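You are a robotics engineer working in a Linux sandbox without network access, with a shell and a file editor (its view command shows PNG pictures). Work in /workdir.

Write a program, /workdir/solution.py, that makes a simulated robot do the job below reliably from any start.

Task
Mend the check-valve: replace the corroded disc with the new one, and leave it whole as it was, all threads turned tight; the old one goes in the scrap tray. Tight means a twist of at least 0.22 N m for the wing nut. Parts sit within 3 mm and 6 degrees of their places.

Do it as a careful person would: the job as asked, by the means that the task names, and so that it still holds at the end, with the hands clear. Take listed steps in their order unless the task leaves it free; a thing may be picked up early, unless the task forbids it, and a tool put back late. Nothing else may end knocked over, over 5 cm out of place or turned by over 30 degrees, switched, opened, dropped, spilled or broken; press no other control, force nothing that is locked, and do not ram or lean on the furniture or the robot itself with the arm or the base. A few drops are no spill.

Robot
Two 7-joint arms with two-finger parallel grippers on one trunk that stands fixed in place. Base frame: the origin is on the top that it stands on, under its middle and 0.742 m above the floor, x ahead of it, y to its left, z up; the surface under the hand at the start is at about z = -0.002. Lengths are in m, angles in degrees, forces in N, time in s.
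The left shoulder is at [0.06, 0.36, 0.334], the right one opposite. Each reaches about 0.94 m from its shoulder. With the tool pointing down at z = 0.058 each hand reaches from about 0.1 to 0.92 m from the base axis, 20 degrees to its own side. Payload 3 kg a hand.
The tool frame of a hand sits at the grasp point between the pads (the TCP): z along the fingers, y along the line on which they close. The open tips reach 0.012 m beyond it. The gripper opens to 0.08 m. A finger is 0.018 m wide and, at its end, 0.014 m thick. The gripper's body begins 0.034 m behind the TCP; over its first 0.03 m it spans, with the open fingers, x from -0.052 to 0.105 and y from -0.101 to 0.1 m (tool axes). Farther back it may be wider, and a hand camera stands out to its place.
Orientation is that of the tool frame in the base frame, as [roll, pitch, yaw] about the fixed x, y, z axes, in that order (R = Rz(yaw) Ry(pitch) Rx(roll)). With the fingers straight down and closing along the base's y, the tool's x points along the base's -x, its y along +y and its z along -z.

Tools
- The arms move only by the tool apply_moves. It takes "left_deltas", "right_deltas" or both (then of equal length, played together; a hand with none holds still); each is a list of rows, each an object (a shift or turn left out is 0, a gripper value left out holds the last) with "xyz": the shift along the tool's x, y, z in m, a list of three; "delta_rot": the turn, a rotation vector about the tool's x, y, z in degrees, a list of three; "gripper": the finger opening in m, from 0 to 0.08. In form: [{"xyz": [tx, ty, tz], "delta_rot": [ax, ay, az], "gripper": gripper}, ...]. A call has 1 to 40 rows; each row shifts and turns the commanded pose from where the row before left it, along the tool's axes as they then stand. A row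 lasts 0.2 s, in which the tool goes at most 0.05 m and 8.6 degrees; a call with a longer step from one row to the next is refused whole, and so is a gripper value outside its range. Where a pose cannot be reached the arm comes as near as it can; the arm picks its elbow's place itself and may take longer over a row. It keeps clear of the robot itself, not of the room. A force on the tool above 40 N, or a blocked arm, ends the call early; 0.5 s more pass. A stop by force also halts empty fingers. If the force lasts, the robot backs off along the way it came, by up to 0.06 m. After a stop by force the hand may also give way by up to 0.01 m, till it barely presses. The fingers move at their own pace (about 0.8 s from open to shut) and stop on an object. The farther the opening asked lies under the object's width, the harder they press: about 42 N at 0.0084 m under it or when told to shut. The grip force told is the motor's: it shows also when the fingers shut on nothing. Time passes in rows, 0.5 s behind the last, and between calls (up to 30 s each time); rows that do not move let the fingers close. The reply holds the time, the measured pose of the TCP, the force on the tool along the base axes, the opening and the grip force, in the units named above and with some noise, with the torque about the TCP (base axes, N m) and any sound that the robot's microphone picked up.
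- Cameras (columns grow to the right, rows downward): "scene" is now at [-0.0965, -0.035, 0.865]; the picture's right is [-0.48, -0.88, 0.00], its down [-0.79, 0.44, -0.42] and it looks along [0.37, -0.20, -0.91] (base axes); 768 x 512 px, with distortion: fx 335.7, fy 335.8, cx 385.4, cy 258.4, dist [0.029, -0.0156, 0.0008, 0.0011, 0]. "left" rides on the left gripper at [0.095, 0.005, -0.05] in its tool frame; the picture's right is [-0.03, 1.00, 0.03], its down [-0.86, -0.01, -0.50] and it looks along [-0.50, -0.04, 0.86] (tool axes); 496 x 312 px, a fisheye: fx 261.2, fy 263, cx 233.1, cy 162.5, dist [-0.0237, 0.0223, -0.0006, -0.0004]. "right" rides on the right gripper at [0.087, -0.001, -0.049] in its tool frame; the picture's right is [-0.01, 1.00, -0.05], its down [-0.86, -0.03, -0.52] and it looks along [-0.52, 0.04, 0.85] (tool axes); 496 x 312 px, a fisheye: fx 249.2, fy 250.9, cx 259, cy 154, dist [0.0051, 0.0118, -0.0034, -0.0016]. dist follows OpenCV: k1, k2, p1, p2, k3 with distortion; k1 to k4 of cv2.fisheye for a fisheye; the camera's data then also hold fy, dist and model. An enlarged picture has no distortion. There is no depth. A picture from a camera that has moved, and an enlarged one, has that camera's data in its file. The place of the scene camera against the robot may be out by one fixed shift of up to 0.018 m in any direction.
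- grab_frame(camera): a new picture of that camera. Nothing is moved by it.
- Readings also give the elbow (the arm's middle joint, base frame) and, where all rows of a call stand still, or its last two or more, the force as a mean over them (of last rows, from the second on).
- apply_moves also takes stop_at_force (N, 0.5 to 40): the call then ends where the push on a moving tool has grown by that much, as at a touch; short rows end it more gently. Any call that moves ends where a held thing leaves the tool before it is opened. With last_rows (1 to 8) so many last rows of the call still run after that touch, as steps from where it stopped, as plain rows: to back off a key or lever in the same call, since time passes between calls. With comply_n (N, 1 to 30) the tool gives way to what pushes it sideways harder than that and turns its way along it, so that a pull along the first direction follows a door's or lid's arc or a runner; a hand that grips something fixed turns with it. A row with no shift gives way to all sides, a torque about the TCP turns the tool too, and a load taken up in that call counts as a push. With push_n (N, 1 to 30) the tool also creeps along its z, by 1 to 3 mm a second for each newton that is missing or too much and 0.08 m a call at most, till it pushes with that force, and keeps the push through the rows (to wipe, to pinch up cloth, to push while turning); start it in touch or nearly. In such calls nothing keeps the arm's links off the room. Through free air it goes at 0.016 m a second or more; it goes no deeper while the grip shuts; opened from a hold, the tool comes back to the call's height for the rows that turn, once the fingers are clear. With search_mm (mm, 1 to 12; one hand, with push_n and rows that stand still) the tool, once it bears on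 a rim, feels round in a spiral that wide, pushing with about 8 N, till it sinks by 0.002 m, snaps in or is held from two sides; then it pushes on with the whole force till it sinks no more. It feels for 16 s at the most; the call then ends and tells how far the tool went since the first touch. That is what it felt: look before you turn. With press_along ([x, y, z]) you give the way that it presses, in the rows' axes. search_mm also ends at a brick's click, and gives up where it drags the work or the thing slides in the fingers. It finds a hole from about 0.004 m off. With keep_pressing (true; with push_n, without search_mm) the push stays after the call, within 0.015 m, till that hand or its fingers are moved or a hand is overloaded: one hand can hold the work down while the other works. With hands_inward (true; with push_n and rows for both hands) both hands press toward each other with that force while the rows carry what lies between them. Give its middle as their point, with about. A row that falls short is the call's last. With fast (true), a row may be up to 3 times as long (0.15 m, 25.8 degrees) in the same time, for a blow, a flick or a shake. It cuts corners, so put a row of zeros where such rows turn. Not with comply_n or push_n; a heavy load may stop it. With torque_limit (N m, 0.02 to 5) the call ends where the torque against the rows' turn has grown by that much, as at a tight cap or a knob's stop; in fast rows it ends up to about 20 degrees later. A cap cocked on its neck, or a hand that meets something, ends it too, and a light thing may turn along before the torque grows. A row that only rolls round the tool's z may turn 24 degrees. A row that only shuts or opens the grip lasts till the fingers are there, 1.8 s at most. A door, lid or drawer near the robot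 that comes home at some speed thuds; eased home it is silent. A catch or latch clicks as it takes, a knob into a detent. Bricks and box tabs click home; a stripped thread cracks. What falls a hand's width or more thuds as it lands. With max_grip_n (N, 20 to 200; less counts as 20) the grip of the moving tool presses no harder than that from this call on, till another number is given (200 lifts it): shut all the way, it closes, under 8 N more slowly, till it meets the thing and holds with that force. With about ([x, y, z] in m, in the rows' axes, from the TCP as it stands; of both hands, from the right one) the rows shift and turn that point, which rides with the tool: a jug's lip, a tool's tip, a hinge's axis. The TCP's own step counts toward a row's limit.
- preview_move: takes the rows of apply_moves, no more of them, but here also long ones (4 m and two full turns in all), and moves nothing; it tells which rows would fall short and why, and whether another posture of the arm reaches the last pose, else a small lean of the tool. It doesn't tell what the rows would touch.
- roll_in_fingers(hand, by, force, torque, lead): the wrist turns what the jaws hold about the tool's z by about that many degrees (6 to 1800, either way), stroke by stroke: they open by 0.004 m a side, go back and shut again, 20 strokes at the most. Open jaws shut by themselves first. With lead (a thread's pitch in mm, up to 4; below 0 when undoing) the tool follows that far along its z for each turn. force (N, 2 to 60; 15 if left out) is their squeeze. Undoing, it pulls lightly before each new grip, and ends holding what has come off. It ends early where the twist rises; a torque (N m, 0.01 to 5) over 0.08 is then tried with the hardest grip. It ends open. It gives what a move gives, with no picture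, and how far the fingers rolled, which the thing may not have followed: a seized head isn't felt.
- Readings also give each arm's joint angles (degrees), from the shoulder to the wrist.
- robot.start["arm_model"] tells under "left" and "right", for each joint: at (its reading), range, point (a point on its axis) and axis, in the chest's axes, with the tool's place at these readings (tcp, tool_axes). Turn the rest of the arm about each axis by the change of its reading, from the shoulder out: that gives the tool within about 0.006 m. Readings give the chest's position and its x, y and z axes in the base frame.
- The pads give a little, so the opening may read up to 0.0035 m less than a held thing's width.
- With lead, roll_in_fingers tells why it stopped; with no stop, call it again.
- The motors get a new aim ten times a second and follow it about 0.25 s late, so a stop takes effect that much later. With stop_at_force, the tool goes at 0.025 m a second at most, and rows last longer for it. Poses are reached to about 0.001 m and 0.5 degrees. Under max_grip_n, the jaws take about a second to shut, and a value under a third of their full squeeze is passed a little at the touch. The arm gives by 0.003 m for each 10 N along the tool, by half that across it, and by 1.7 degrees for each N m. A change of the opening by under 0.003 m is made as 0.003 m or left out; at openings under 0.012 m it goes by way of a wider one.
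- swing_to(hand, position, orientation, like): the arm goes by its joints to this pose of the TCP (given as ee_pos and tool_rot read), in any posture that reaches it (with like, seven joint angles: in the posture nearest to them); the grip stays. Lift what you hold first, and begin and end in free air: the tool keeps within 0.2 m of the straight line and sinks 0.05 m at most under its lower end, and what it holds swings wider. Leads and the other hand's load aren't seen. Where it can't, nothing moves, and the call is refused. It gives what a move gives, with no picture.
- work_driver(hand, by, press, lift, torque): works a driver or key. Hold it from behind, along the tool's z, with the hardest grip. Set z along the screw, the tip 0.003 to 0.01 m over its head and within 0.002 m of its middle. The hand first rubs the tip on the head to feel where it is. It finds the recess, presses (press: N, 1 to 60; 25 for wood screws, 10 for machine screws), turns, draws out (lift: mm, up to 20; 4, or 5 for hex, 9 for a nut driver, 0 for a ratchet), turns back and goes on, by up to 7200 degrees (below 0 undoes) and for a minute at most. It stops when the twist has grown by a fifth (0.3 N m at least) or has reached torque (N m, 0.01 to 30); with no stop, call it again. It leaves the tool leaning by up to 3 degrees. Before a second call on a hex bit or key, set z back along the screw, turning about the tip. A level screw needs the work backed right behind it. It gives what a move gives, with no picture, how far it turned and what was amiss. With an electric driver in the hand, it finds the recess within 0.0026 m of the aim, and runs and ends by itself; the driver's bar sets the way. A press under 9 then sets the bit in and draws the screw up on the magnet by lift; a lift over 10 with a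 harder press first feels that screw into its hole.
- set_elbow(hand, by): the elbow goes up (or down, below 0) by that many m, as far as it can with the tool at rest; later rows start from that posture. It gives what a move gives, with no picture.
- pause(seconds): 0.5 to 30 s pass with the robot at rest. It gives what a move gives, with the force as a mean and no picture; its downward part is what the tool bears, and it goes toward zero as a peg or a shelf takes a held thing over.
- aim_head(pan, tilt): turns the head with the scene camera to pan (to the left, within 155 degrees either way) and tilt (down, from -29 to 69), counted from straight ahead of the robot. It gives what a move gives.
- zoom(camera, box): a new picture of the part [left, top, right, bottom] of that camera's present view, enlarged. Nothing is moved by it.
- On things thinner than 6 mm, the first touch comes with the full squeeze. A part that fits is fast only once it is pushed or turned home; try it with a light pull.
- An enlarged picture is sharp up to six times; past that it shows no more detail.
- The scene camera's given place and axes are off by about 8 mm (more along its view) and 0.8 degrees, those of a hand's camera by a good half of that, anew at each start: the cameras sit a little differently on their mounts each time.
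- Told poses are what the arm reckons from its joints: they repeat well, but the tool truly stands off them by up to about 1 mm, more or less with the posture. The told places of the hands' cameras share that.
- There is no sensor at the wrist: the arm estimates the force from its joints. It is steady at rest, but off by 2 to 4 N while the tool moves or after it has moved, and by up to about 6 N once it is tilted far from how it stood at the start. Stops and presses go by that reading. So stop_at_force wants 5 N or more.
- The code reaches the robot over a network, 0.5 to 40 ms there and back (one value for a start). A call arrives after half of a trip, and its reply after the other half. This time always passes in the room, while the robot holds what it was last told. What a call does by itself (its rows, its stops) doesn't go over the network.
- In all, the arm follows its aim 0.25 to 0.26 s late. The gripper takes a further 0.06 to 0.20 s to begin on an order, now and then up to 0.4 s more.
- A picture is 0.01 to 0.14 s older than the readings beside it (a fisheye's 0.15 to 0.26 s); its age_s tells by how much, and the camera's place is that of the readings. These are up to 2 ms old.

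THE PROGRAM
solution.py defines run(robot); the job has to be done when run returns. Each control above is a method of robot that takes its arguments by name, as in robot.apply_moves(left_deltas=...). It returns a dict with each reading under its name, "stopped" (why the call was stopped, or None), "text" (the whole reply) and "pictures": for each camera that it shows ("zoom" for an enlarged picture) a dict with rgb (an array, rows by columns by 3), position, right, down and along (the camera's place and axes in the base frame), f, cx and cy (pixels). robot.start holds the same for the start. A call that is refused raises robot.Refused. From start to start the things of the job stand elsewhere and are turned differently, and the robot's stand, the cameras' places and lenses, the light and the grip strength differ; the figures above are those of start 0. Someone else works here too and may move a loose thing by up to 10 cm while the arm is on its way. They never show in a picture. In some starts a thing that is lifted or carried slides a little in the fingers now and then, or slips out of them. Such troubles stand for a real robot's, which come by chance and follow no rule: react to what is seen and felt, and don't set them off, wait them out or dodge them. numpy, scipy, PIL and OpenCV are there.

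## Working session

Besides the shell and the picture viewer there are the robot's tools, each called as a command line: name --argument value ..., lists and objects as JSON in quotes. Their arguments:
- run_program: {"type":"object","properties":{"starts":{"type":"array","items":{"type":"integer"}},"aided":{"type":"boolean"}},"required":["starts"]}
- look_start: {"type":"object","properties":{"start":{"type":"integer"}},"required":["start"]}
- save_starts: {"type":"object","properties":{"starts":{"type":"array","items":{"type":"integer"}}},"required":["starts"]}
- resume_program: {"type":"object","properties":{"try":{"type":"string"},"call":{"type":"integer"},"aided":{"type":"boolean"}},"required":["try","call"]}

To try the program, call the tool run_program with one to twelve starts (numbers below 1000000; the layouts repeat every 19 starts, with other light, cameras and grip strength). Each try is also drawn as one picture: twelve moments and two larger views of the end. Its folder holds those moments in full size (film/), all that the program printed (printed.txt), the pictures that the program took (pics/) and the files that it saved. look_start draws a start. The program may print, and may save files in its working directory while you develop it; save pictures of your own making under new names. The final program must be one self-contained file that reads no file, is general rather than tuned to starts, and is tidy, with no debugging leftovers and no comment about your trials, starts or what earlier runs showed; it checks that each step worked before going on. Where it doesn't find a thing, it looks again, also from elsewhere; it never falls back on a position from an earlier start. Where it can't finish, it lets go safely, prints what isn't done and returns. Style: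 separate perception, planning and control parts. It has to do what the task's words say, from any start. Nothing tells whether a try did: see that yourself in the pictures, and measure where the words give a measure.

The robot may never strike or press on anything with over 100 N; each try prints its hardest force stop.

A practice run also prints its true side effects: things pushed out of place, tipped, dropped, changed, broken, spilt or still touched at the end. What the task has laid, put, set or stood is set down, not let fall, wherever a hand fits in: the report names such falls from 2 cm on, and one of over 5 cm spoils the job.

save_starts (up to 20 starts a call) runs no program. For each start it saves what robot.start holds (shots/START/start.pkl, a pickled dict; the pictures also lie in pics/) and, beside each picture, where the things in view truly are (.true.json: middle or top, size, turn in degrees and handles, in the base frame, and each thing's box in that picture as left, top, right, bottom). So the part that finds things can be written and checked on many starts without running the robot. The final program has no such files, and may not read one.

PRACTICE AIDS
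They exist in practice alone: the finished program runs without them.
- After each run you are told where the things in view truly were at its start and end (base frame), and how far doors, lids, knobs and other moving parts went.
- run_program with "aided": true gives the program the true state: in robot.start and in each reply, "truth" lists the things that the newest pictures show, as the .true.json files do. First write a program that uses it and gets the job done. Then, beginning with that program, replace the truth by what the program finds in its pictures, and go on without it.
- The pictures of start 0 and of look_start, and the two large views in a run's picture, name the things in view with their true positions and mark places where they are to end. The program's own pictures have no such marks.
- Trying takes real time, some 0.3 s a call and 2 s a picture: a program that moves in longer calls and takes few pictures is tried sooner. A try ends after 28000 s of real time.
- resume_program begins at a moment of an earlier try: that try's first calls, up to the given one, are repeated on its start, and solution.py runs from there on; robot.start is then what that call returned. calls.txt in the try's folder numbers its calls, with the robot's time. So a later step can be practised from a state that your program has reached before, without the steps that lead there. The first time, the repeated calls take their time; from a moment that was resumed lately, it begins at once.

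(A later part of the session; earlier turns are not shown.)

```bash
cd /workdir && cat src/c_*.py src/d_*.py
```

```text
from b_models import *
# ---------------------------------------------------------------------------
# Perception: pictures, and shapes fitted to their edges
# ---------------------------------------------------------------------------

CONTRAST_AXES = np.array([[0.33, 0.33, 0.33], [1, -1, 0], [0.35, 0.35, -0.7]], np.float32)


def told_pose(picture):
    axes = np.stack([picture["right"], picture["down"], picture["along"]], 1)
    return Pose(picture["position"], Rotation.from_matrix(axes).as_matrix())


class Camera:
    """A camera's lens, its seat on the tool, and how far it truly stands off its told pose."""

    def __init__(self, picture, tool=Pose()):
        self.mount = tool.inverse() @ told_pose(picture)
        self.error = Pose()
        self.calibrated, self.bench_tone = False, None
        self.f, self.centre = picture["f"], np.array([picture["cx"], picture["cy"]])
        self.fisheye = picture.get("model") == "fisheye"
        self.size = np.array(picture["rgb"].shape[1::-1])

    def box_round(self, point, radius, tool=Pose()):
        """The part of the camera's view that holds a ball round the point."""
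        v = (tool @ self.mount @ self.error).inverse()(point)
        off_axis = min(np.arctan2(np.hypot(v[0], v[1]), v[2]), 1.2)
        middle = self.centre + self.f * unit(v[:2]) * (off_axis if self.fisheye else np.tan(off_axis))
        half = np.clip(self.f * np.arctan(radius / np.linalg.norm(v)), 42, 195)
        middle = np.clip(middle, 10, self.size - 10)
        return [int(c) for c in (*np.maximum(middle - half, 0), *np.minimum(middle + half, self.size))]


def gradients(rgb, blur):
    channels = np.log(cv2.GaussianBlur(rgb.astype(np.float32), (0, 0), blur) + 15) @ CONTRAST_AXES.T
    return cv2.Sobel(channels, -1, 1, 0) / 8, cv2.Sobel(channels, -1, 0, 1) / 8


def edge_strength(gx, gy, nx, ny):
    """How much more the colour changes across an edge with this normal than along it."""
    across, along = gx * nx + gy * ny, gx * ny - gy * nx
    return np.maximum(np.linalg.norm(across, axis=-1) - 1.5 * np.linalg.norm(along, axis=-1), 0)


def belief(strength, half=0.025):
    return strength ** 2 / (strength ** 2 + half ** 2)


class View:
    """An enlarged (undistorted) picture; fingers are the hand's own, which stand in its way."""

    def __init__(self, picture, camera, fingers=()):
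        self.rgb, self.camera, self.fingers = np.ascontiguousarray(picture["rgb"]), camera, list(fingers)
        self.told = told_pose(picture)
        self.f, self.centre = picture["f"], np.array([picture["cx"], picture["cy"]])
        self.size = np.array(self.rgb.shape[1::-1])
        self.gradients = gradients(self.rgb, 1.1)

    @property
    def pose(self):
        return self.told @ self.camera.error

    def project(self, points):
        v = self.pose.inverse()(points)
        return v[..., :2] / np.maximum(v[..., 2:], 1e-3) * self.f + self.centre

    def ray(self, pixels):
        v = (np.asarray(pixels, float) - self.centre) / self.f
        return unit(np.concatenate([v, np.ones_like(v[..., :1])], -1) @ self.pose.R.T)

    def on_level(self, pixels, z):
        ray = self.ray(pixels)
        return self.pose.p + ray * (z - self.pose.p[2]) / np.minimum(ray[..., 2:], -0.05)

    def pixel_size(self, points):
        return np.maximum(self.pose.inverse()(points)[..., 2], 0.02) / self.f

    def shows(self, points, others=()):
        pixels = self.project(points)
        shown = np.all((pixels > 3) & (pixels < self.size - 4), axis=1)
        for other in (*self.fingers, *others):
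            shown &= ~other.hides(points, self.pose.p)
        return shown

    def sample(self, image, points):
        columns, rows = np.clip(self.project(points).round(), 0, self.size - 1).astype(int).T
        return image[rows, columns]

    def silhouette(self, things):
        mask = np.zeros(self.rgb.shape[:2], np.uint8)
        for thing in things:
            for solid in thing.shape.solids:
                pixels = np.clip(self.project(thing.placed(solid)), -9999, 9999).round().astype(np.int32)
                cv2.fillConvexPoly(mask, cv2.convexHull(pixels), 1)
        return mask > 0

    def finger_mask(self):
        return grown(self.silhouette(self.fingers), 0.03 * self.f)

    def colours(self):
        """Masks of the colours that tell the things apart, judged against the green of the bench."""
        red, green, blue = cv2.split(np.log(cv2.GaussianBlur(self.rgb.astype(np.float32), (0, 0), 1.2) + 4))
        tones = np.dstack([red - green, green - blue, green])
        if self.camera.bench_tone is None:
            ahead = block(np.arange(0.1, 0.5, 0.01), np.arange(-0.45, 0.45, 0.01), [0])
            samples = self.sample(tones, ahead[self.shows(ahead)])
            self.camera.bench_tone = np.median(samples[samples[:, 0] <= np.median(samples[:, 0])], axis=0)
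        redder, yellower, brighter = np.moveaxis(tones - self.camera.bench_tone, 2, 0)
        return {"red": (redder > 0.55) & (yellower < 0.65 * redder),
                "brass": (redder > 0.15) & (yellower > 0.2) & (yellower > 0.45 * redder),
                "yellow": (redder > 0.2) & (yellower > 0.45) & (yellower > redder),
                "green": redder < -0.1,
                "white": (redder > 0.08) & (redder < 0.45) & (yellower < 0.1) & (brighter > 0.1),
                "bench": (np.abs(redder) < 0.12) & (np.abs(yellower) < 0.18) & (np.abs(brighter) < 0.9)}


class Edges:
    """A thing's visible edge points, each matched to the nearest clear edge of a picture."""

    def __init__(self, view, thing, others, reach):
        seen, _ = thing.shape.edges_seen_from(thing.local(view.pose.p))
        shown = view.shows(thing.placed(thing.shape.points[seen]), others)
        seen = seen[shown]
        self.view, self.points = view, thing.shape.points[seen]
        self.planes, self.weights, self.support, self.extent = np.zeros((0, 3)), np.zeros(0), 0.0, 0.0
        if len(seen) == 0:
            return
        points = thing.placed(self.points)
        pixels, size = view.project(points), view.pixel_size(points)
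        along = view.project(points + 0.1 * MM * thing.shape.tangents[seen] @ thing.pose.R.T) - pixels
        lengths = np.linalg.norm(along, axis=1) * size / (0.1 * MM)
        across = unit(along)[:, ::-1] * [1, -1]
        width = np.maximum(reach / size, 1.0)
        count = int(np.clip(2.5 * np.median(width), 3, 40))
        steps = np.arange(-count, count + 1)
        probes = (pixels[:, None] + across[:, None] * steps[:, None]).astype(np.float32)
        gx, gy = (cv2.remap(g, probes, None, cv2.INTER_LINEAR) for g in view.gradients)
        strength = edge_strength(gx, gy, across[:, None, :1], across[:, None, 1:])
        before, here, after = strength[:, :-2], strength[:, 1:-1], strength[:, 2:]
        peaks = belief(here) * ((here > before) & (here >= after))
        merit = peaks * np.exp(-0.5 * (steps[1:-1] / width[:, None]) ** 2)
        best = np.arange(len(seen)), merit.argmax(1)
        fine = 0.5 * (before - after)[best] / np.minimum((before + after - 2 * here)[best], -1e-9)
        found = pixels + across * (steps[1:-1][best[1]] + np.clip(fine, -0.5, 0.5))[:, None]
        self.planes = unit(np.c_[across * view.f, np.sum(across * (view.centre - found), 1)])
        self.weights = peaks[best] * lengths
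        self.support = float(merit[best] @ lengths)
        self.extent = float(max(lengths.sum(), 0.25 * len(shown)))


def support(views, thing, others=(), reach=0.5 * MM):
    """The share of the thing's edges that the pictures bear out."""
    edges = [Edges(view, thing, others, reach) for view in views]
    return sum(e.support for e in edges) / (sum(e.extent for e in edges) + 1e-9)


def adjust(thing, edges, freedom, reach, axes=np.eye(3)):
    """Moves the thing a step towards the matched edges.

    freedom holds the spreads of its shift (m) and turn (degrees) in the given axes and,
    optionally, of its size and of the shift and turn of the camera, which is corrected in place.
    """
    spread = np.zeros(13)
    spread[:len(freedom)] = freedom
    rows, misses = [], []
    for e in edges:
        eye, points = e.view.pose, thing.placed(e.points)
        normals, arms, rays = e.planes @ eye.R.T, points - thing.pose.p, points - eye.p
        misses.append(np.sum(normals * rays, 1))
        rows.append(np.c_[normals @ axes, np.radians(np.cross(arms, normals)) @ axes, np.sum(normals * arms, 1),
                          -e.planes, -np.radians(np.cross(rays, normals)) @ eye.R])
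    rows, misses = np.vstack(rows) * spread, np.concatenate(misses)
    trust, step = np.concatenate([e.weights for e in edges]) / MM ** 2, np.zeros(13)
    for _ in range(6):
        weights = trust / (1 + ((misses + rows @ step) / (0.6 * reach)) ** 2)
        step = -np.linalg.solve(rows.T @ (rows * weights[:, None]) + np.eye(13), rows.T @ (weights * misses))
    step *= spread
    camera = edges[0].view.camera
    camera.error = camera.error @ Pose(step[7:10]) @ turn(step[10:])
    pose = thing.pose.shifted(axes @ step[:3]).turned(axes @ step[3:6])
    return Thing(thing.shape, pose, thing.size * (1 + step[6]))


def fit(views, thing, others, freedom, reach=2 * MM, axes=np.eye(3)):
    """The thing drawn onto the pictures' edges from about reach away."""
    for r in np.geomspace(reach, 0.4 * MM, 7):
        thing = adjust(thing, [Edges(view, thing, others, r) for view in views], freedom, r, axes)
    return thing


def best_fit(views, guesses, others, freedom, reach=2 * MM, axes=np.eye(3)):
    """The best of the fits that start from the guesses, and its support."""
    fits = [fit(views, guess, others, freedom, reach, axes) for guess in guesses]
    return max(((f, support(views, f, others)) for f in fits), key=lambda pair: pair[1], default=(None, 0.0))


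def sweep(view, guesses, colour, others, span, keep):
    """Slides each guess level over the picture, up to span away; gives the best placed ones first."""
    middle = guesses[0].middle
    cell = max(guesses[0].radius / 45, 0.55 * MM, float(view.pixel_size(middle)))
    shrink = float(view.pixel_size(middle)) / cell
    gx, gy = gradients(cv2.resize(view.rgb, None, fx=shrink, fy=shrink, interpolation=cv2.INTER_AREA), 0.7)
    maps = [belief(edge_strength(gx, gy, np.cos(a), np.sin(a)), 0.04) for a in np.arange(12) * np.pi / 12]
    maps = [cv2.GaussianBlur(cv2.dilate(m.astype(np.float32), np.ones((2, 2))), (0, 0), 1.0) for m in maps]
    maps.append(cv2.resize(view.colours[colour].astype(np.float32), maps[0].shape[::-1],
                           interpolation=cv2.INTER_AREA))
    pad = int(span / cell) + 1
    windows = np.lib.stride_tricks.sliding_window_view(
        np.pad(maps, ((0, 0), (pad, pad + 1), (pad, pad + 1))), (2 * pad + 1, 2 * pad + 1), axis=(1, 2))
    ranked = []
    for guess in guesses:
        seen, _ = guess.shape.edges_seen_from(guess.local(view.pose.p))
        seen = seen[::len(seen) // 150 + 1]
        shown = seen[view.shows(guess.placed(guess.shape.points[seen]), others)]
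        if len(shown) < 0.25 * len(seen):
            continue
        points = guess.placed(guess.shape.points[shown])
        pixels = view.project(points)
        along = view.project(points + 0.1 * MM * guess.shape.tangents[shown] @ guess.pose.R.T) - pixels
        normal = np.round(np.arctan2(-along[:, 0], along[:, 1]) * 12 / np.pi).astype(int) % 12
        columns, rows = (pixels * shrink).astype(int).T
        lengths = np.linalg.norm(along, axis=1)
        merit = np.tensordot(lengths / lengths.sum(), windows[normal, rows, columns], 1)
        merit += 0.4 * windows[-1, rows, columns].mean(0)
        shift = (np.array(np.unravel_index(merit.argmax(), merit.shape))[::-1] - pad) / shrink
        place = view.on_level(view.project(guess.middle) + shift, guess.middle[2])
        ranked.append((merit.max(), guess.at(guess.pose.shifted(place - guess.middle))))
    return [guess for _, guess in sorted(ranked, key=lambda pair: -pair[0])[:keep]]


def grown(mask, pixels):
    """The mask widened, or narrowed where pixels is below zero."""
    disk = cv2.getStructuringElement(cv2.MORPH_ELLIPSE, (2 * int(abs(pixels)) + 1,) * 2)
    return (cv2.dilate if pixels > 0 else cv2.erode)(mask.astype(np.uint8), disk) > 0


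def patches(view, mask, z, least, most):
    """Connected patches of the mask with an area (m^2, at height z) in the range: (mask, middle), largest first."""
    count, labels, stats, centres = cv2.connectedComponentsWithStats(mask.astype(np.uint8))
    middles = view.on_level(centres, z)
    areas = stats[:, cv2.CC_STAT_AREA] * view.pixel_size(middles) ** 2
    return [(labels == i, middles[i]) for i in np.argsort(-areas) if i > 0 and least < areas[i] < most]
from c_vision import *
# ---------------------------------------------------------------------------
# Perception: finding the things of the job
# ---------------------------------------------------------------------------

ENOUGH_SUPPORT = 0.42
ON_THE_LEVEL = [5 * MM, 5 * MM, 0, 0, 0, 6]
ANY_WAY = [5 * MM, 5 * MM, 5 * MM, 3, 3, 6]


def on_bench(view, mask):
    """The share of the patch's surroundings that is bare bench."""
    return view.colours["bench"][grown(mask, 14) & ~grown(mask, 5)].mean()


def valve_places(view):
    """Where the picture shows something large and red on the bench, the likeliest place first."""
    red = grown(grown(view.colours["red"], 2), -2)
    ranked = [(on_bench(view, mask), middle) for mask, middle in patches(view, red, 0.05, 0.005, 0.05)]
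    return [middle * [1, 1, 0] for share, middle in sorted(ranked, key=lambda pair: -pair[0]) if share > 0.15]


def match_valve(view, shape, place, yaws, size=1.0):
    """The valve as this one picture shows it near the place, or None."""
    guesses = sweep(view, [Thing(shape, standing(place, yaw), size) for yaw in yaws], "red", [], 0.045, 3)
    valve, share = best_fit([view], guesses, [], ANY_WAY, 4 * MM)
    return valve if share > ENOUGH_SUPPORT else None


def calibrate(views, valve, size_spread):
    """Fits the valve and the camera's error together; None where too few pictures bear the result out."""
    yaws = valve.pose.yaw + np.array([-4, 0, 4])
    matches = [(view, match_valve(view, valve.shape, valve.pose.p, yaws, valve.size)) for view in views]
    edges = [Edges(view, match, [], 0.6 * MM) for view, match in matches if match]
    if len(edges) < 4:
        return None
    freedom = [0.01, 0.01, 0.01, 0, 0, 2, size_spread] + [6 * MM] * 3 + [0.6] * 3
    for reach in np.geomspace(20 * MM, 0.5 * MM, 6):
        valve = adjust(valve, edges, freedom, reach)
    views = [e.view for e in edges]
    valve = fit(views, valve, [], freedom, 0.8 * MM)
    return valve if support(views, valve) > ENOUGH_SUPPORT else None


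def find_leaflet(views, valve):
    """The card that stands behind the valve, from the straight line along which its white meets the bench."""
    place, borders = valve.pose.p, []
    for view in views:
        border = grown(grown(view.colours["white"], -1), 3) & grown(grown(view.colours["bench"], -4), 6)
        borders.append(view.on_level(np.argwhere(border & ~view.finger_mask)[:, ::-1], place[2]) - place)
    points = np.unique((np.vstack(borders) / (4 * MM)).round(), axis=0) * 4 * MM
    points = points[np.linalg.norm(points, axis=1) < 0.45]
    feet = []
    for yaw, distance in itertools.product(range(-40, 41), np.arange(0.06, 0.3, 4 * MM)):
        across, along, _ = (points @ turn(yaw * Z).R).T
        marks = np.unique(along[np.abs(across - distance) < 4 * MM].round(2))
        marks = max(np.split(marks, np.flatnonzero(np.diff(marks) > 0.1) + 1), key=len)
        feet.append((marks, yaw, distance))
    marks, yaw, distance = max(feet, key=lambda foot: len(foot[0]))
    if len(marks) < 12:
        return None
    pose = standing(place, yaw) @ Pose([distance, (marks[0] + marks[-1]) / 2, 0])
    return Thing(leaflet_shape(max(np.ptp(marks), 2 * LEAFLET_WIDTH - np.ptp(marks))), pose)


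def find_tray(view, table, others):
    """The yellow tray, as what its outline covers both on the bench and at its rim's height, and its support."""
    trays = []
    thinnest = 0.027 / view.pixel_size(view.on_level(view.size / 2, table))
    yellow = grown(grown(grown(view.colours["yellow"], 2), -thinnest - 3), thinnest)
    for mask, middle in patches(view, yellow, table + TRAY_HEIGHT, 0.007, 0.04):
        outline = cv2.convexHull(cv2.findNonZero(mask.astype(np.uint8)))
        filled = cv2.fillConvexPoly(np.zeros(mask.shape, np.uint8), outline, 1) > 0
        rim = middle + block(*[np.arange(-0.14, 0.14, 2 * MM)] * 2, [0])
        rim = rim[view.sample(filled, rim) & view.sample(filled, rim - TRAY_HEIGHT * Z)]
        centre, sides, yaw = cv2.minAreaRect(rim[:, :2].astype(np.float32))
        if 0.09 < min(sides) and max(sides) < 0.2 and on_bench(view, mask) > 0.2:
            trays.append(Thing(tray_shape(*sides), standing([*centre, table], yaw)))
    return best_fit([view], trays, others, ON_THE_LEVEL)


def match_part(view, part, others, span, yaws=(0,), freedom=ON_THE_LEVEL):
    """The part within span of where it is believed to be, and its support."""
    guesses = [part.at(part.pose.turned(yaw * Z)) for yaw in ((0,) if part.shape is DISC else yaws)]
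    guesses = [part] + sweep(view, guesses, part.kind.colour, others, span, 2)
    return best_fit([view], guesses, others, freedom)


def match_on_stud(views, nut, others):
    """The nut at whatever height and turn it has on its stud, and its support."""
    guesses = [nut.at(nut.seat @ standing(rise * MM * Z, yaw))
               for rise in np.arange(0, THREAD_LENGTH + 2, 1.5) for yaw in range(0, 180, 10)]
    guesses.sort(key=lambda guess: -support(views[-1:], guess, others, 1 * MM))
    return best_fit(views, guesses[:4], others, [0.1 * MM, 0.1 * MM, 3 * MM, 0, 0, 6], 1.5 * MM)


def match_held(view, part, tool, others):
    """The part as it sits between the pads, where it can only slide, swivel and spin, and its support."""
    spins = [0] if part.shape is DISC else range(-30, 31, 6)
    guesses = [part.at(tool @ Pose(slide * MM * Z) @ turn(swivel * Y) @ tool.inverse() @ part.pose @ turn(spin * Z))
               for slide in (-2, 0, 2, 4, 6) for swivel in (-10, 0, 10) for spin in spins]
    guesses.sort(key=lambda guess: -support([view], guess, others, 1 * MM))
    return best_fit([view], [part] + guesses[:4], others, [2 * MM, 0.5 * MM, 2 * MM, 0, 5, 5], 1.5 * MM, tool.R)


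def spot_part(view, part, table, others):
    """Places and turns at which a wide picture may show the part, the likeliest first."""
    unexplained = view.colours[part.kind.colour] & ~grown(view.silhouette(others), 3) & ~view.finger_mask
    area = part.radius ** 2
    spotted = []
    for _, middle in patches(view, grown(grown(unexplained, 2), -2), table + part.radius / 2, 0.08 * area, 4 * area):
        yaws = (0,) if part.shape is DISC else part.pose.yaw + np.arange(-90, 90, 15)
        guesses = [part.at(standing([*middle[:2], table], yaw)) for yaw in yaws]
        guesses = sweep(view, guesses, part.kind.colour, others, 0.7 * part.radius, 2)
        spotted.append(best_fit([view], guesses, others, ON_THE_LEVEL))
    return [thing for thing, share in sorted(spotted, key=lambda pair: -pair[1]) if share > 0.25]


class BenchMap:
    """Which cells round the valve are bare, and how high unknown things on the others may stand."""
    CELL, CELLS, LOW, TALL = 0.01, 141, 0.07, 0.3

    def __init__(self, views, world):
        self.corner = world.valve.pose.p - self.CELL * (self.CELLS // 2) * (X + Y)
        self.cells = self.corner + self.CELL * block(range(self.CELLS), range(self.CELLS), [0])
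        bare, low, known = np.zeros((3, len(self.cells)), bool)
        for view in views:
            shown = view.shows(self.cells) & ~view.sample(view.finger_mask, self.cells)
            covered = view.sample(grown(view.silhouette(world.things()), 3), self.cells)
            bare |= shown & ~covered & view.sample(grown(view.colours["bench"], -1), self.cells)
            low |= shown & ~covered & ~view.sample(grown(grown(view.colours["white"], 20), -20), self.cells)
        for thing in world.things():
            known |= thing.distance(self.cells) < 0.035
        square = (self.CELLS, self.CELLS)
        free = grown(grown((bare | known).reshape(square), 1), -1)
        tall = grown(grown(~free & ~low.reshape(square), -3), 4)
        self.heights = self.corner[2] + np.where(tall, self.TALL, np.where(free, 0, self.LOW))
        self.room = self.CELL * cv2.distanceTransform(free.astype(np.uint8), cv2.DIST_L2, 5).ravel()

    def clearance(self, points):
        rows, columns = np.clip(((points - self.corner)[:, :2] / self.CELL).round(), 0, self.CELLS - 1).astype(int).T
        return np.min(points[:, 2] - self.heights[rows, columns])
```

```bash
cd /workdir && cat src/e_*.py src/f_*.py
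```

```text
from d_finding import *
# ---------------------------------------------------------------------------
# Planning: reach, clearance, routes, viewpoints and grasps
# ---------------------------------------------------------------------------

HIGH = 0.36
CAMERA_SLANT = 30

# gap: kept by the hand's body; wary: of unknown things too; bent, stretched: shoulder to wrist
Leeway = namedtuple("Leeway", "gap wary bent stretched")
LEEWAYS = [Leeway(12 * MM, True, 0.23, 0.69), Leeway(5 * MM, True, 0.213, 0.703),
           Leeway(5 * MM, False, 0.213, 0.703), Leeway(1 * MM, False, 0.18, 0.714)]
# hold: the part's pose in the tool's frame
Load = namedtuple("Load", "part hold")


def down(yaw, lean=0.0):
    """Tool axes with the fingers down, x towards yaw, and the camera's side raised by lean."""
    return (turn([0, 0, yaw]) @ turn([180, 0, 0]) @ turn([0, lean, 0])).R


def line(start, goal, step=0.04):
    count = int(max(np.linalg.norm(goal.p - start.p) / step, np.linalg.norm(start.rotvec_to(goal)) / 8)) + 1
    return [start.towards(goal, (i + 1) / count) for i in range(count)]


def roll(start, angle, step=23.0):
    count = int(abs(angle) / step) + 1
    return [start @ turn(angle * (i + 1) / count * Z) for i in range(count)]


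class Reach:
    """An arm's kinematics with its elbow up. The spin is the last joint's turn about the tool's z."""

    def __init__(self, model, chest):
        points, axes, z = chest(model["point"]), np.array(model["axis"]), np.array(model["tool_axes"][2])
        self.shoulder, elbow, wrist = points[[1, 3, 4]]
        self.upper, self.fore = np.linalg.norm(elbow - self.shoulder), np.linalg.norm(wrist - elbow)
        self.swing_sense = np.sign(axes[0][2])
        self.crook = abs(wrap(angle_between(axes[4], wrist - elbow), 180))
        hand = chest(model["tcp"]) - wrist
        self.length, self.offset = hand @ z, np.linalg.norm(np.cross(hand, z))
        spins = np.sign(axes[6] @ z) * np.array(model["range"][6])
        self.middle_spin, self.most_spin = spins.mean(), np.ptp(spins) / 2

    def posture(self, tool):
        """The elbow, the wrist, and the way from the wrist out to the tool's axis."""
        z = tool.R[:, 2]
        forearm = unit((tool.p - self.length * z - self.shoulder) * [1, 1, 0])
        for _ in range(4):
            out = unit(forearm - (forearm @ z) * z)
            wrist = tool.p - self.length * z - self.offset * out
            span, along = np.linalg.norm(wrist - self.shoulder), unit(wrist - self.shoulder)
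            up = unit(Z - along[2] * along)
            near = np.clip((self.upper ** 2 - self.fore ** 2 + span ** 2) / (2 * span), -self.upper, self.upper)
            rise = np.sqrt(self.upper ** 2 - near ** 2)
            dip = np.arctan2(rise, span - near) + np.radians(self.crook)
            forearm = np.cos(dip) * along - np.sin(dip) * up
        return self.shoulder + near * along + rise * up, wrist, out

    def spin(self, tool):
        """The spin, counted from the middle of its range."""
        return wrap(-heading(-self.posture(tool)[2] @ tool.R) - self.middle_spin)

    def reaches(self, tool, leeway):
        _, wrist, out = self.posture(tool)
        outward = unit((wrist - self.shoulder) * [1, 1, 0])
        nearest = wrist if wrist[2] > self.shoulder[2] else [*wrist[:2], self.shoulder[2]]
        return (np.linalg.norm(nearest - self.shoulder) > leeway.bent
                and np.linalg.norm(wrist - self.shoulder) < leeway.stretched
                and out @ outward > 0 and abs(out @ np.cross(Z, outward)) < 0.6
                and abs(self.spin(tool)) < self.most_spin - 12)

    def raised(self, tool, height):
        """The tool at that height, drawn in as far as the arm's length asks."""
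        longest = max(np.linalg.norm(self.posture(tool)[1] - self.shoulder) + 3 * MM, LEEWAYS[0].stretched)
        tool = tool.shifted((height - tool.p[2]) * Z)
        while np.linalg.norm(self.posture(tool)[1] - self.shoulder) > longest:
            tool = tool.shifted(5 * MM * unit((self.shoulder - tool.p) * [1, 1, 0]))
        return tool

    def arc(self, start, goal):
        """Poses round the shoulder from start to goal, with the spin kept within its range."""
        spins = [self.spin(start), self.spin(goal)]
        first, last = (pose @ turn(-spin * Z) for pose, spin in zip((start, goal), spins))
        ends = np.array([[heading(pose.p - self.shoulder), flat_distance(pose.p, self.shoulder), pose.p[2], spin]
                         for pose, spin in zip((start, goal), spins)])

        def at(share):
            bearing, radius, z, spin = ends[0] + share * (ends[1] - ends[0])
            place = standing([*self.shoulder[:2], z], bearing)(radius * X)
            return Pose(place, (first.towards(last, share) @ turn(spin * Z)).R)

        marks = [at(share) for share in np.linspace(0, 1, 5)]
        count = int(4 * max(max(np.linalg.norm(b.p - a.p) / 0.04, np.linalg.norm(a.rotvec_to(b)) / 8)
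                            for a, b in zip(marks, marks[1:]))) + 1
        return [at((i + 1) / count) for i in range(count)]


class Planner:
    """Chooses poses and routes for one arm."""

    def __init__(self, world, reach):
        self.world, self.reach = world, reach
        self.own = [t for t in world.stands if t.shape is SHOULDER and flat_distance(t.pose.p, reach.shoulder) < 0.1]

    def clear(self, things, gap, wary, without=()):
        for thing in things:
            points = thing.placed(thing.shape.points)
            low = self.world.map.clearance(points) if wary and self.world.map else thing.foot - self.world.table
            if low < gap or any(thing.touches(other, gap) for other in self.world.things(*without, *self.own)):
                return False
        return True

    def allows(self, tool, opening, leeway, finger_gap=0.3 * MM, without=()):
        """Whether the arm reaches the pose and the hand has room there."""
        if not self.reach.reaches(tool, leeway):
            return False
        *fingers, palm = hand_things(tool, opening)
        wrist = Thing(WRIST, Pose(self.reach.posture(tool)[1]))
        return (self.clear([palm, wrist], leeway.gap, leeway.wary, without)
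                and self.clear(fingers, finger_gap, leeway.wary, without))

    def passes(self, tool, opening, load, gap, wary):
        things = hand_things(tool, opening) + ([load.part.at(tool @ load.hold)] if load else [])
        return self.clear(things, gap, wary, self.world.stands + ([load.part] if load else []))

    def above(self, tool, opening, load=None):
        """The lowest pose straight above the given one that is in free air."""
        for rise in np.arange(0.025, 0.15, 0.005):
            if self.passes(tool.shifted(rise * Z), opening, load, 12 * MM, False):
                break
        return tool.shifted(rise * Z)

    def route(self, start, goal, opening, load=None):
        """Up, across at the lowest clear height, and down."""
        for height in np.arange(max(start.p[2], goal.p[2]), 1.0, 0.02):
            over_start, over_goal = (self.reach.raised(pose, height) for pose in (start, goal))
            across = [over_start] + self.reach.arc(over_start, over_goal)
            if height > HIGH or all(self.passes(tool, opening, load, 10 * MM, True)
                                    for a, b in zip(across, across[1:]) for tool in line(a, b, 0.015)):
                return line(start, over_start) + across + [over_goal] + line(over_goal, goal)

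    def viewpoints(self, camera, point, distance, slant, opening):
        """Tool poses from which the camera looks at the point, that many degrees from straight down."""
        eye = camera.mount @ camera.error
        axes = [down(yaw, CAMERA_SLANT - slant) for yaw in range(0, 360, 15)]
        poses = [Pose(point - R @ eye(distance * Z), R) for R in axes]
        return [tool for tool in poses if self.allows(tool, opening, LEEWAYS[0]._replace(gap=0.025), 0.02)]

    def nearest(self, poses, tool):
        spin = self.reach.spin(tool)
        return min(poses, key=lambda pose: abs(self.reach.spin(pose) - spin), default=None)

    def grasps(self, part):
        """Tool poses that hold an upright part by its round middle, the plainest first."""
        place, outward = part.pose(part.grip), heading(part.pose.p - self.reach.shoulder)
        if part.kind is WING_NUT:
            poses = [Pose(place, down(part.pose.yaw + yaw)) for yaw in (0, 180)]
        else:
            poses = [Pose(place, down(part.pose.yaw + yaw)) for yaw in range(0, 360, 15)]
            poses += [Pose(place, down(outward + yaw + aside, lean))
                      for yaw in (0, 180) for aside in (0, -20, 20) for lean in (-12, 12, 22, 30, 36, 42)]
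        return sorted(poses, key=lambda tool: 8 * (180 - tool.tilt) + abs(self.reach.spin(tool)))

    def stroke(self, nut, way):
        """The grasp and the angle of a stroke that ends a quarter turn past the middle spin; way 1 tightens."""
        grasp = min(self.grasps(nut), key=lambda tool: abs(way * self.reach.spin(tool) + 60))
        return grasp, way * 90 - self.reach.spin(grasp)

    def can_turn(self, nut, leeway):
        grasp, angle = self.stroke(nut, 1)
        return all(self.allows(tool, nut.opening, leeway, without=[nut])
                   for tool in roll(grasp @ turn(angle * Z), -180))

    def placing(self, part, hold, targets, leeway):
        """The first of the target poses to which the tool can bring the part that it holds so."""
        for target in targets:
            if self.allows(target @ hold.inverse(), part.opening, leeway, without=[part]):
                return target
        return None

    def transfer(self, part, targets, leeway):
        """A grasp with which the part can be both taken and brought to one of the targets."""
        for tool in self.grasps(part):
            if (self.allows(tool, part.opening, leeway, without=[part])
                    and self.placing(part, tool.inverse() @ part.pose, targets, leeway)):
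                return tool
        return None


def most_varied(poses, count, chosen):
    """That many of the poses, each as unlike those before it as can be."""
    def unlike(a, b):
        return np.linalg.norm(a.rotvec_to(b)) + 2 * abs(a.tilt - b.tilt) + 500 * abs(a.p[2] - b.p[2])

    chosen = list(chosen)
    for _ in range(count):
        chosen.append(max(poses, key=lambda pose: min(unlike(pose, other) for other in chosen)))
    return chosen[-count:]


def with_turns(poses, step):
    """Each of the poses at every turn about the vertical, the smallest turns first."""
    return [pose.turned(yaw * Z) for pose in poses for yaw in sorted(range(-180, 180, step), key=abs)]


def seat_targets(part):
    if part.kind is VALVE_BONNET:
        return with_turns([part.seat], 180)
    return with_turns([standing(part.seat.p, part.pose.yaw)], 15)


def tray_targets(world, part):
    tray = world.tray
    room = np.maximum(tray.shape.corners.max(0) - 0.046, 0)
    places = sorted(block((0, -room[0], room[0]), (0, -room[1], room[1]), [TRAY_FLOOR]), key=np.linalg.norm)
    return with_turns([standing(tray.placed(place), part.pose.yaw) for place in places], 15)


def bench_targets(world, part):
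    """Free spots for a part that is laid aside: near the valve, but with room all round."""
    cells = world.map.cells
    room = np.min([world.map.room] + [thing.distance(cells) for thing in world.things(part)], axis=0) - part.radius
    headroom = np.min([thing.distance(cells) for thing in world.things() if thing.radius > 0.2], axis=0)
    cost = np.linalg.norm(cells - part.pose.p, axis=1) + 10 * (room < 0.025)
    cost -= 2 * (np.minimum(room, 0.07) + np.minimum(headroom, 0.18))
    spots = []
    for cell in cells[np.argsort(cost)[:np.count_nonzero(room >= 0.025)]]:
        if len(spots) < 20 and all(flat_distance(cell, spot) > 0.035 for spot in spots):
            spots.append(cell)
    return with_turns([standing(spot, part.pose.yaw) for spot in spots], 45)
from e_planning import *
# ---------------------------------------------------------------------------
# Control: one arm with its hand and camera
# ---------------------------------------------------------------------------

MOST_ROWS = 40
SHUT, AJAR = 0.0, 0.03
PARK_BEARING = {"left": 0, "right": -115}


class Mishap(Exception):
    """A step went wrong; another try may mend it."""


class Arm:
    def __init__(self, robot, side, planner):
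        self.robot, self.side, self.planner, self.reply = robot, side, planner, robot.start
        self.bias = np.zeros(3)
        self.aim = self.pose
        self.camera = Camera(robot.start["pictures"][side], self.pose)
        self.load = None

    def reading(self, name):
        return np.array(self.reply[f"{self.side}_{name}"])

    @property
    def pose(self):
        axes = Rotation.from_euler("xyz", self.reading("tool_rot"), degrees=True).as_matrix()
        return Pose(self.reading("ee_pos") + self.bias, axes)

    @property
    def width(self):
        return float(self.reading("gripper_width"))

    def play(self, steps, opening=None, **options):
        """Runs steps, each a tool pose or a finger opening, one to a row. Gives why it was stopped, or None."""
        rows = []
        for step in steps:
            if isinstance(step, Pose):
                rows.append({"xyz": self.aim.inverse()(step.p).round(6).tolist(),
                             "delta_rot": self.aim.rotvec_to(step).round(4).tolist()})
                self.aim = step
            else:
                rows.append({"gripper": float(step)})
        if opening is not None:
            rows[0]["gripper"] = float(opening)
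        for first in range(0, len(rows), MOST_ROWS):
            self.reply = self.robot.apply_moves(**{f"{self.side}_deltas": rows[first:first + MOST_ROWS]}, **options)
            if self.reply["stopped"]:
                self.aim = self.pose
                break
        self.track_load()
        return self.reply["stopped"]

    def track_load(self):
        if self.load:
            part = self.load.part
            part.pose = self.pose @ self.load.hold
            if self.width < 3 * MM:
                part.lost, self.load = True, None
                raise Mishap(f"the {part.name} left the fingers")

    def move(self, steps, opening=None, **options):
        """Like play, for steps that nothing should stop."""
        stopped = self.play(steps, opening, **options)
        if stopped:
            raise Mishap(f"the {self.side} arm was stopped: {stopped}")

    def arrive(self, steps, opening=None, **options):
        """Runs steps that end in free air, comes to rest there, and checks that the arm has kept up."""
        goal = steps[-1]
        self.move(steps + [goal] * 2, opening, **options)
        shift, angle = np.linalg.norm(self.pose.p - goal.p), np.linalg.norm(self.pose.rotvec_to(goal))
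        if shift > 1.5 * MM or angle > 1:
            self.aim = self.pose
        if shift > 8 * MM or angle > 4:
            raise Mishap(f"the {self.side} arm fell short of its goal")

    def travel(self, goal, opening=None):
        self.raise_elbow()
        self.arrive(self.planner.route(self.aim, goal, max(self.width, opening or 0), self.load), opening)

    def raise_elbow(self):
        sag = self.planner.reach.posture(self.pose)[0][2] - self.reading("elbow")[2]
        if sag > 0.03:
            self.reply = self.robot.set_elbow(hand=self.side, by=float(sag))

    def lower(self, goal, slack):
        """Goes down until something is touched, at most slack below the goal. Gives the height left over it."""
        near, lowest = goal.shifted(3 * MM * Z), goal.shifted(-slack * Z)
        steps = [goal.shifted((self.aim.p[2] - goal.p[2]) * Z)]
        steps += line(steps[0], near, 3 * MM) + line(near, lowest, 1 * MM)
        while self.play(steps, stop_at_force=6) and self.pose.p[2] > near.p[2]:
            if self.pose.p[2] > steps[0].p[2] - 1 * MM:
                break
            steps = line(self.aim, lowest, 1 * MM)
        return self.pose.p[2] - goal.p[2]

    def rise(self):
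        """Goes straight up into free air."""
        self.arrive(line(self.aim, self.planner.above(self.aim, self.width, self.load), 10 * MM))

    def release(self, opening):
        self.load = None
        self.move([opening, self.aim])

    def swing(self, bearing):
        """Swings high over the bench to a plain posture that points to the bearing."""
        reach = self.planner.reach
        place = standing([*reach.shoulder[:2], HIGH + 0.04], bearing)(0.45 * X)
        self.reply = self.robot.swing_to(
            hand=self.side, position=place.tolist(), orientation=[180, 0, float(wrap(bearing + 180))],
            like=[float(reach.swing_sense * bearing), -20, 0, 130, 0, 70, 0])
        self.aim = self.pose

    def park(self):
        self.travel(self.planner.reach.raised(self.pose, HIGH + 0.02))
        self.swing(PARK_BEARING[self.side])

    def look(self, point, radius):
        """An enlarged picture of a ball round the point."""
        box = self.camera.box_round(point, radius, self.pose)
        picture = self.robot.zoom(camera=self.side, box=box)["pictures"]["zoom"]
        view = View(picture, self.camera, hand_things(self.pose, self.width)[:2])
        view.told = view.told.shifted(self.bias)
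        return view
```

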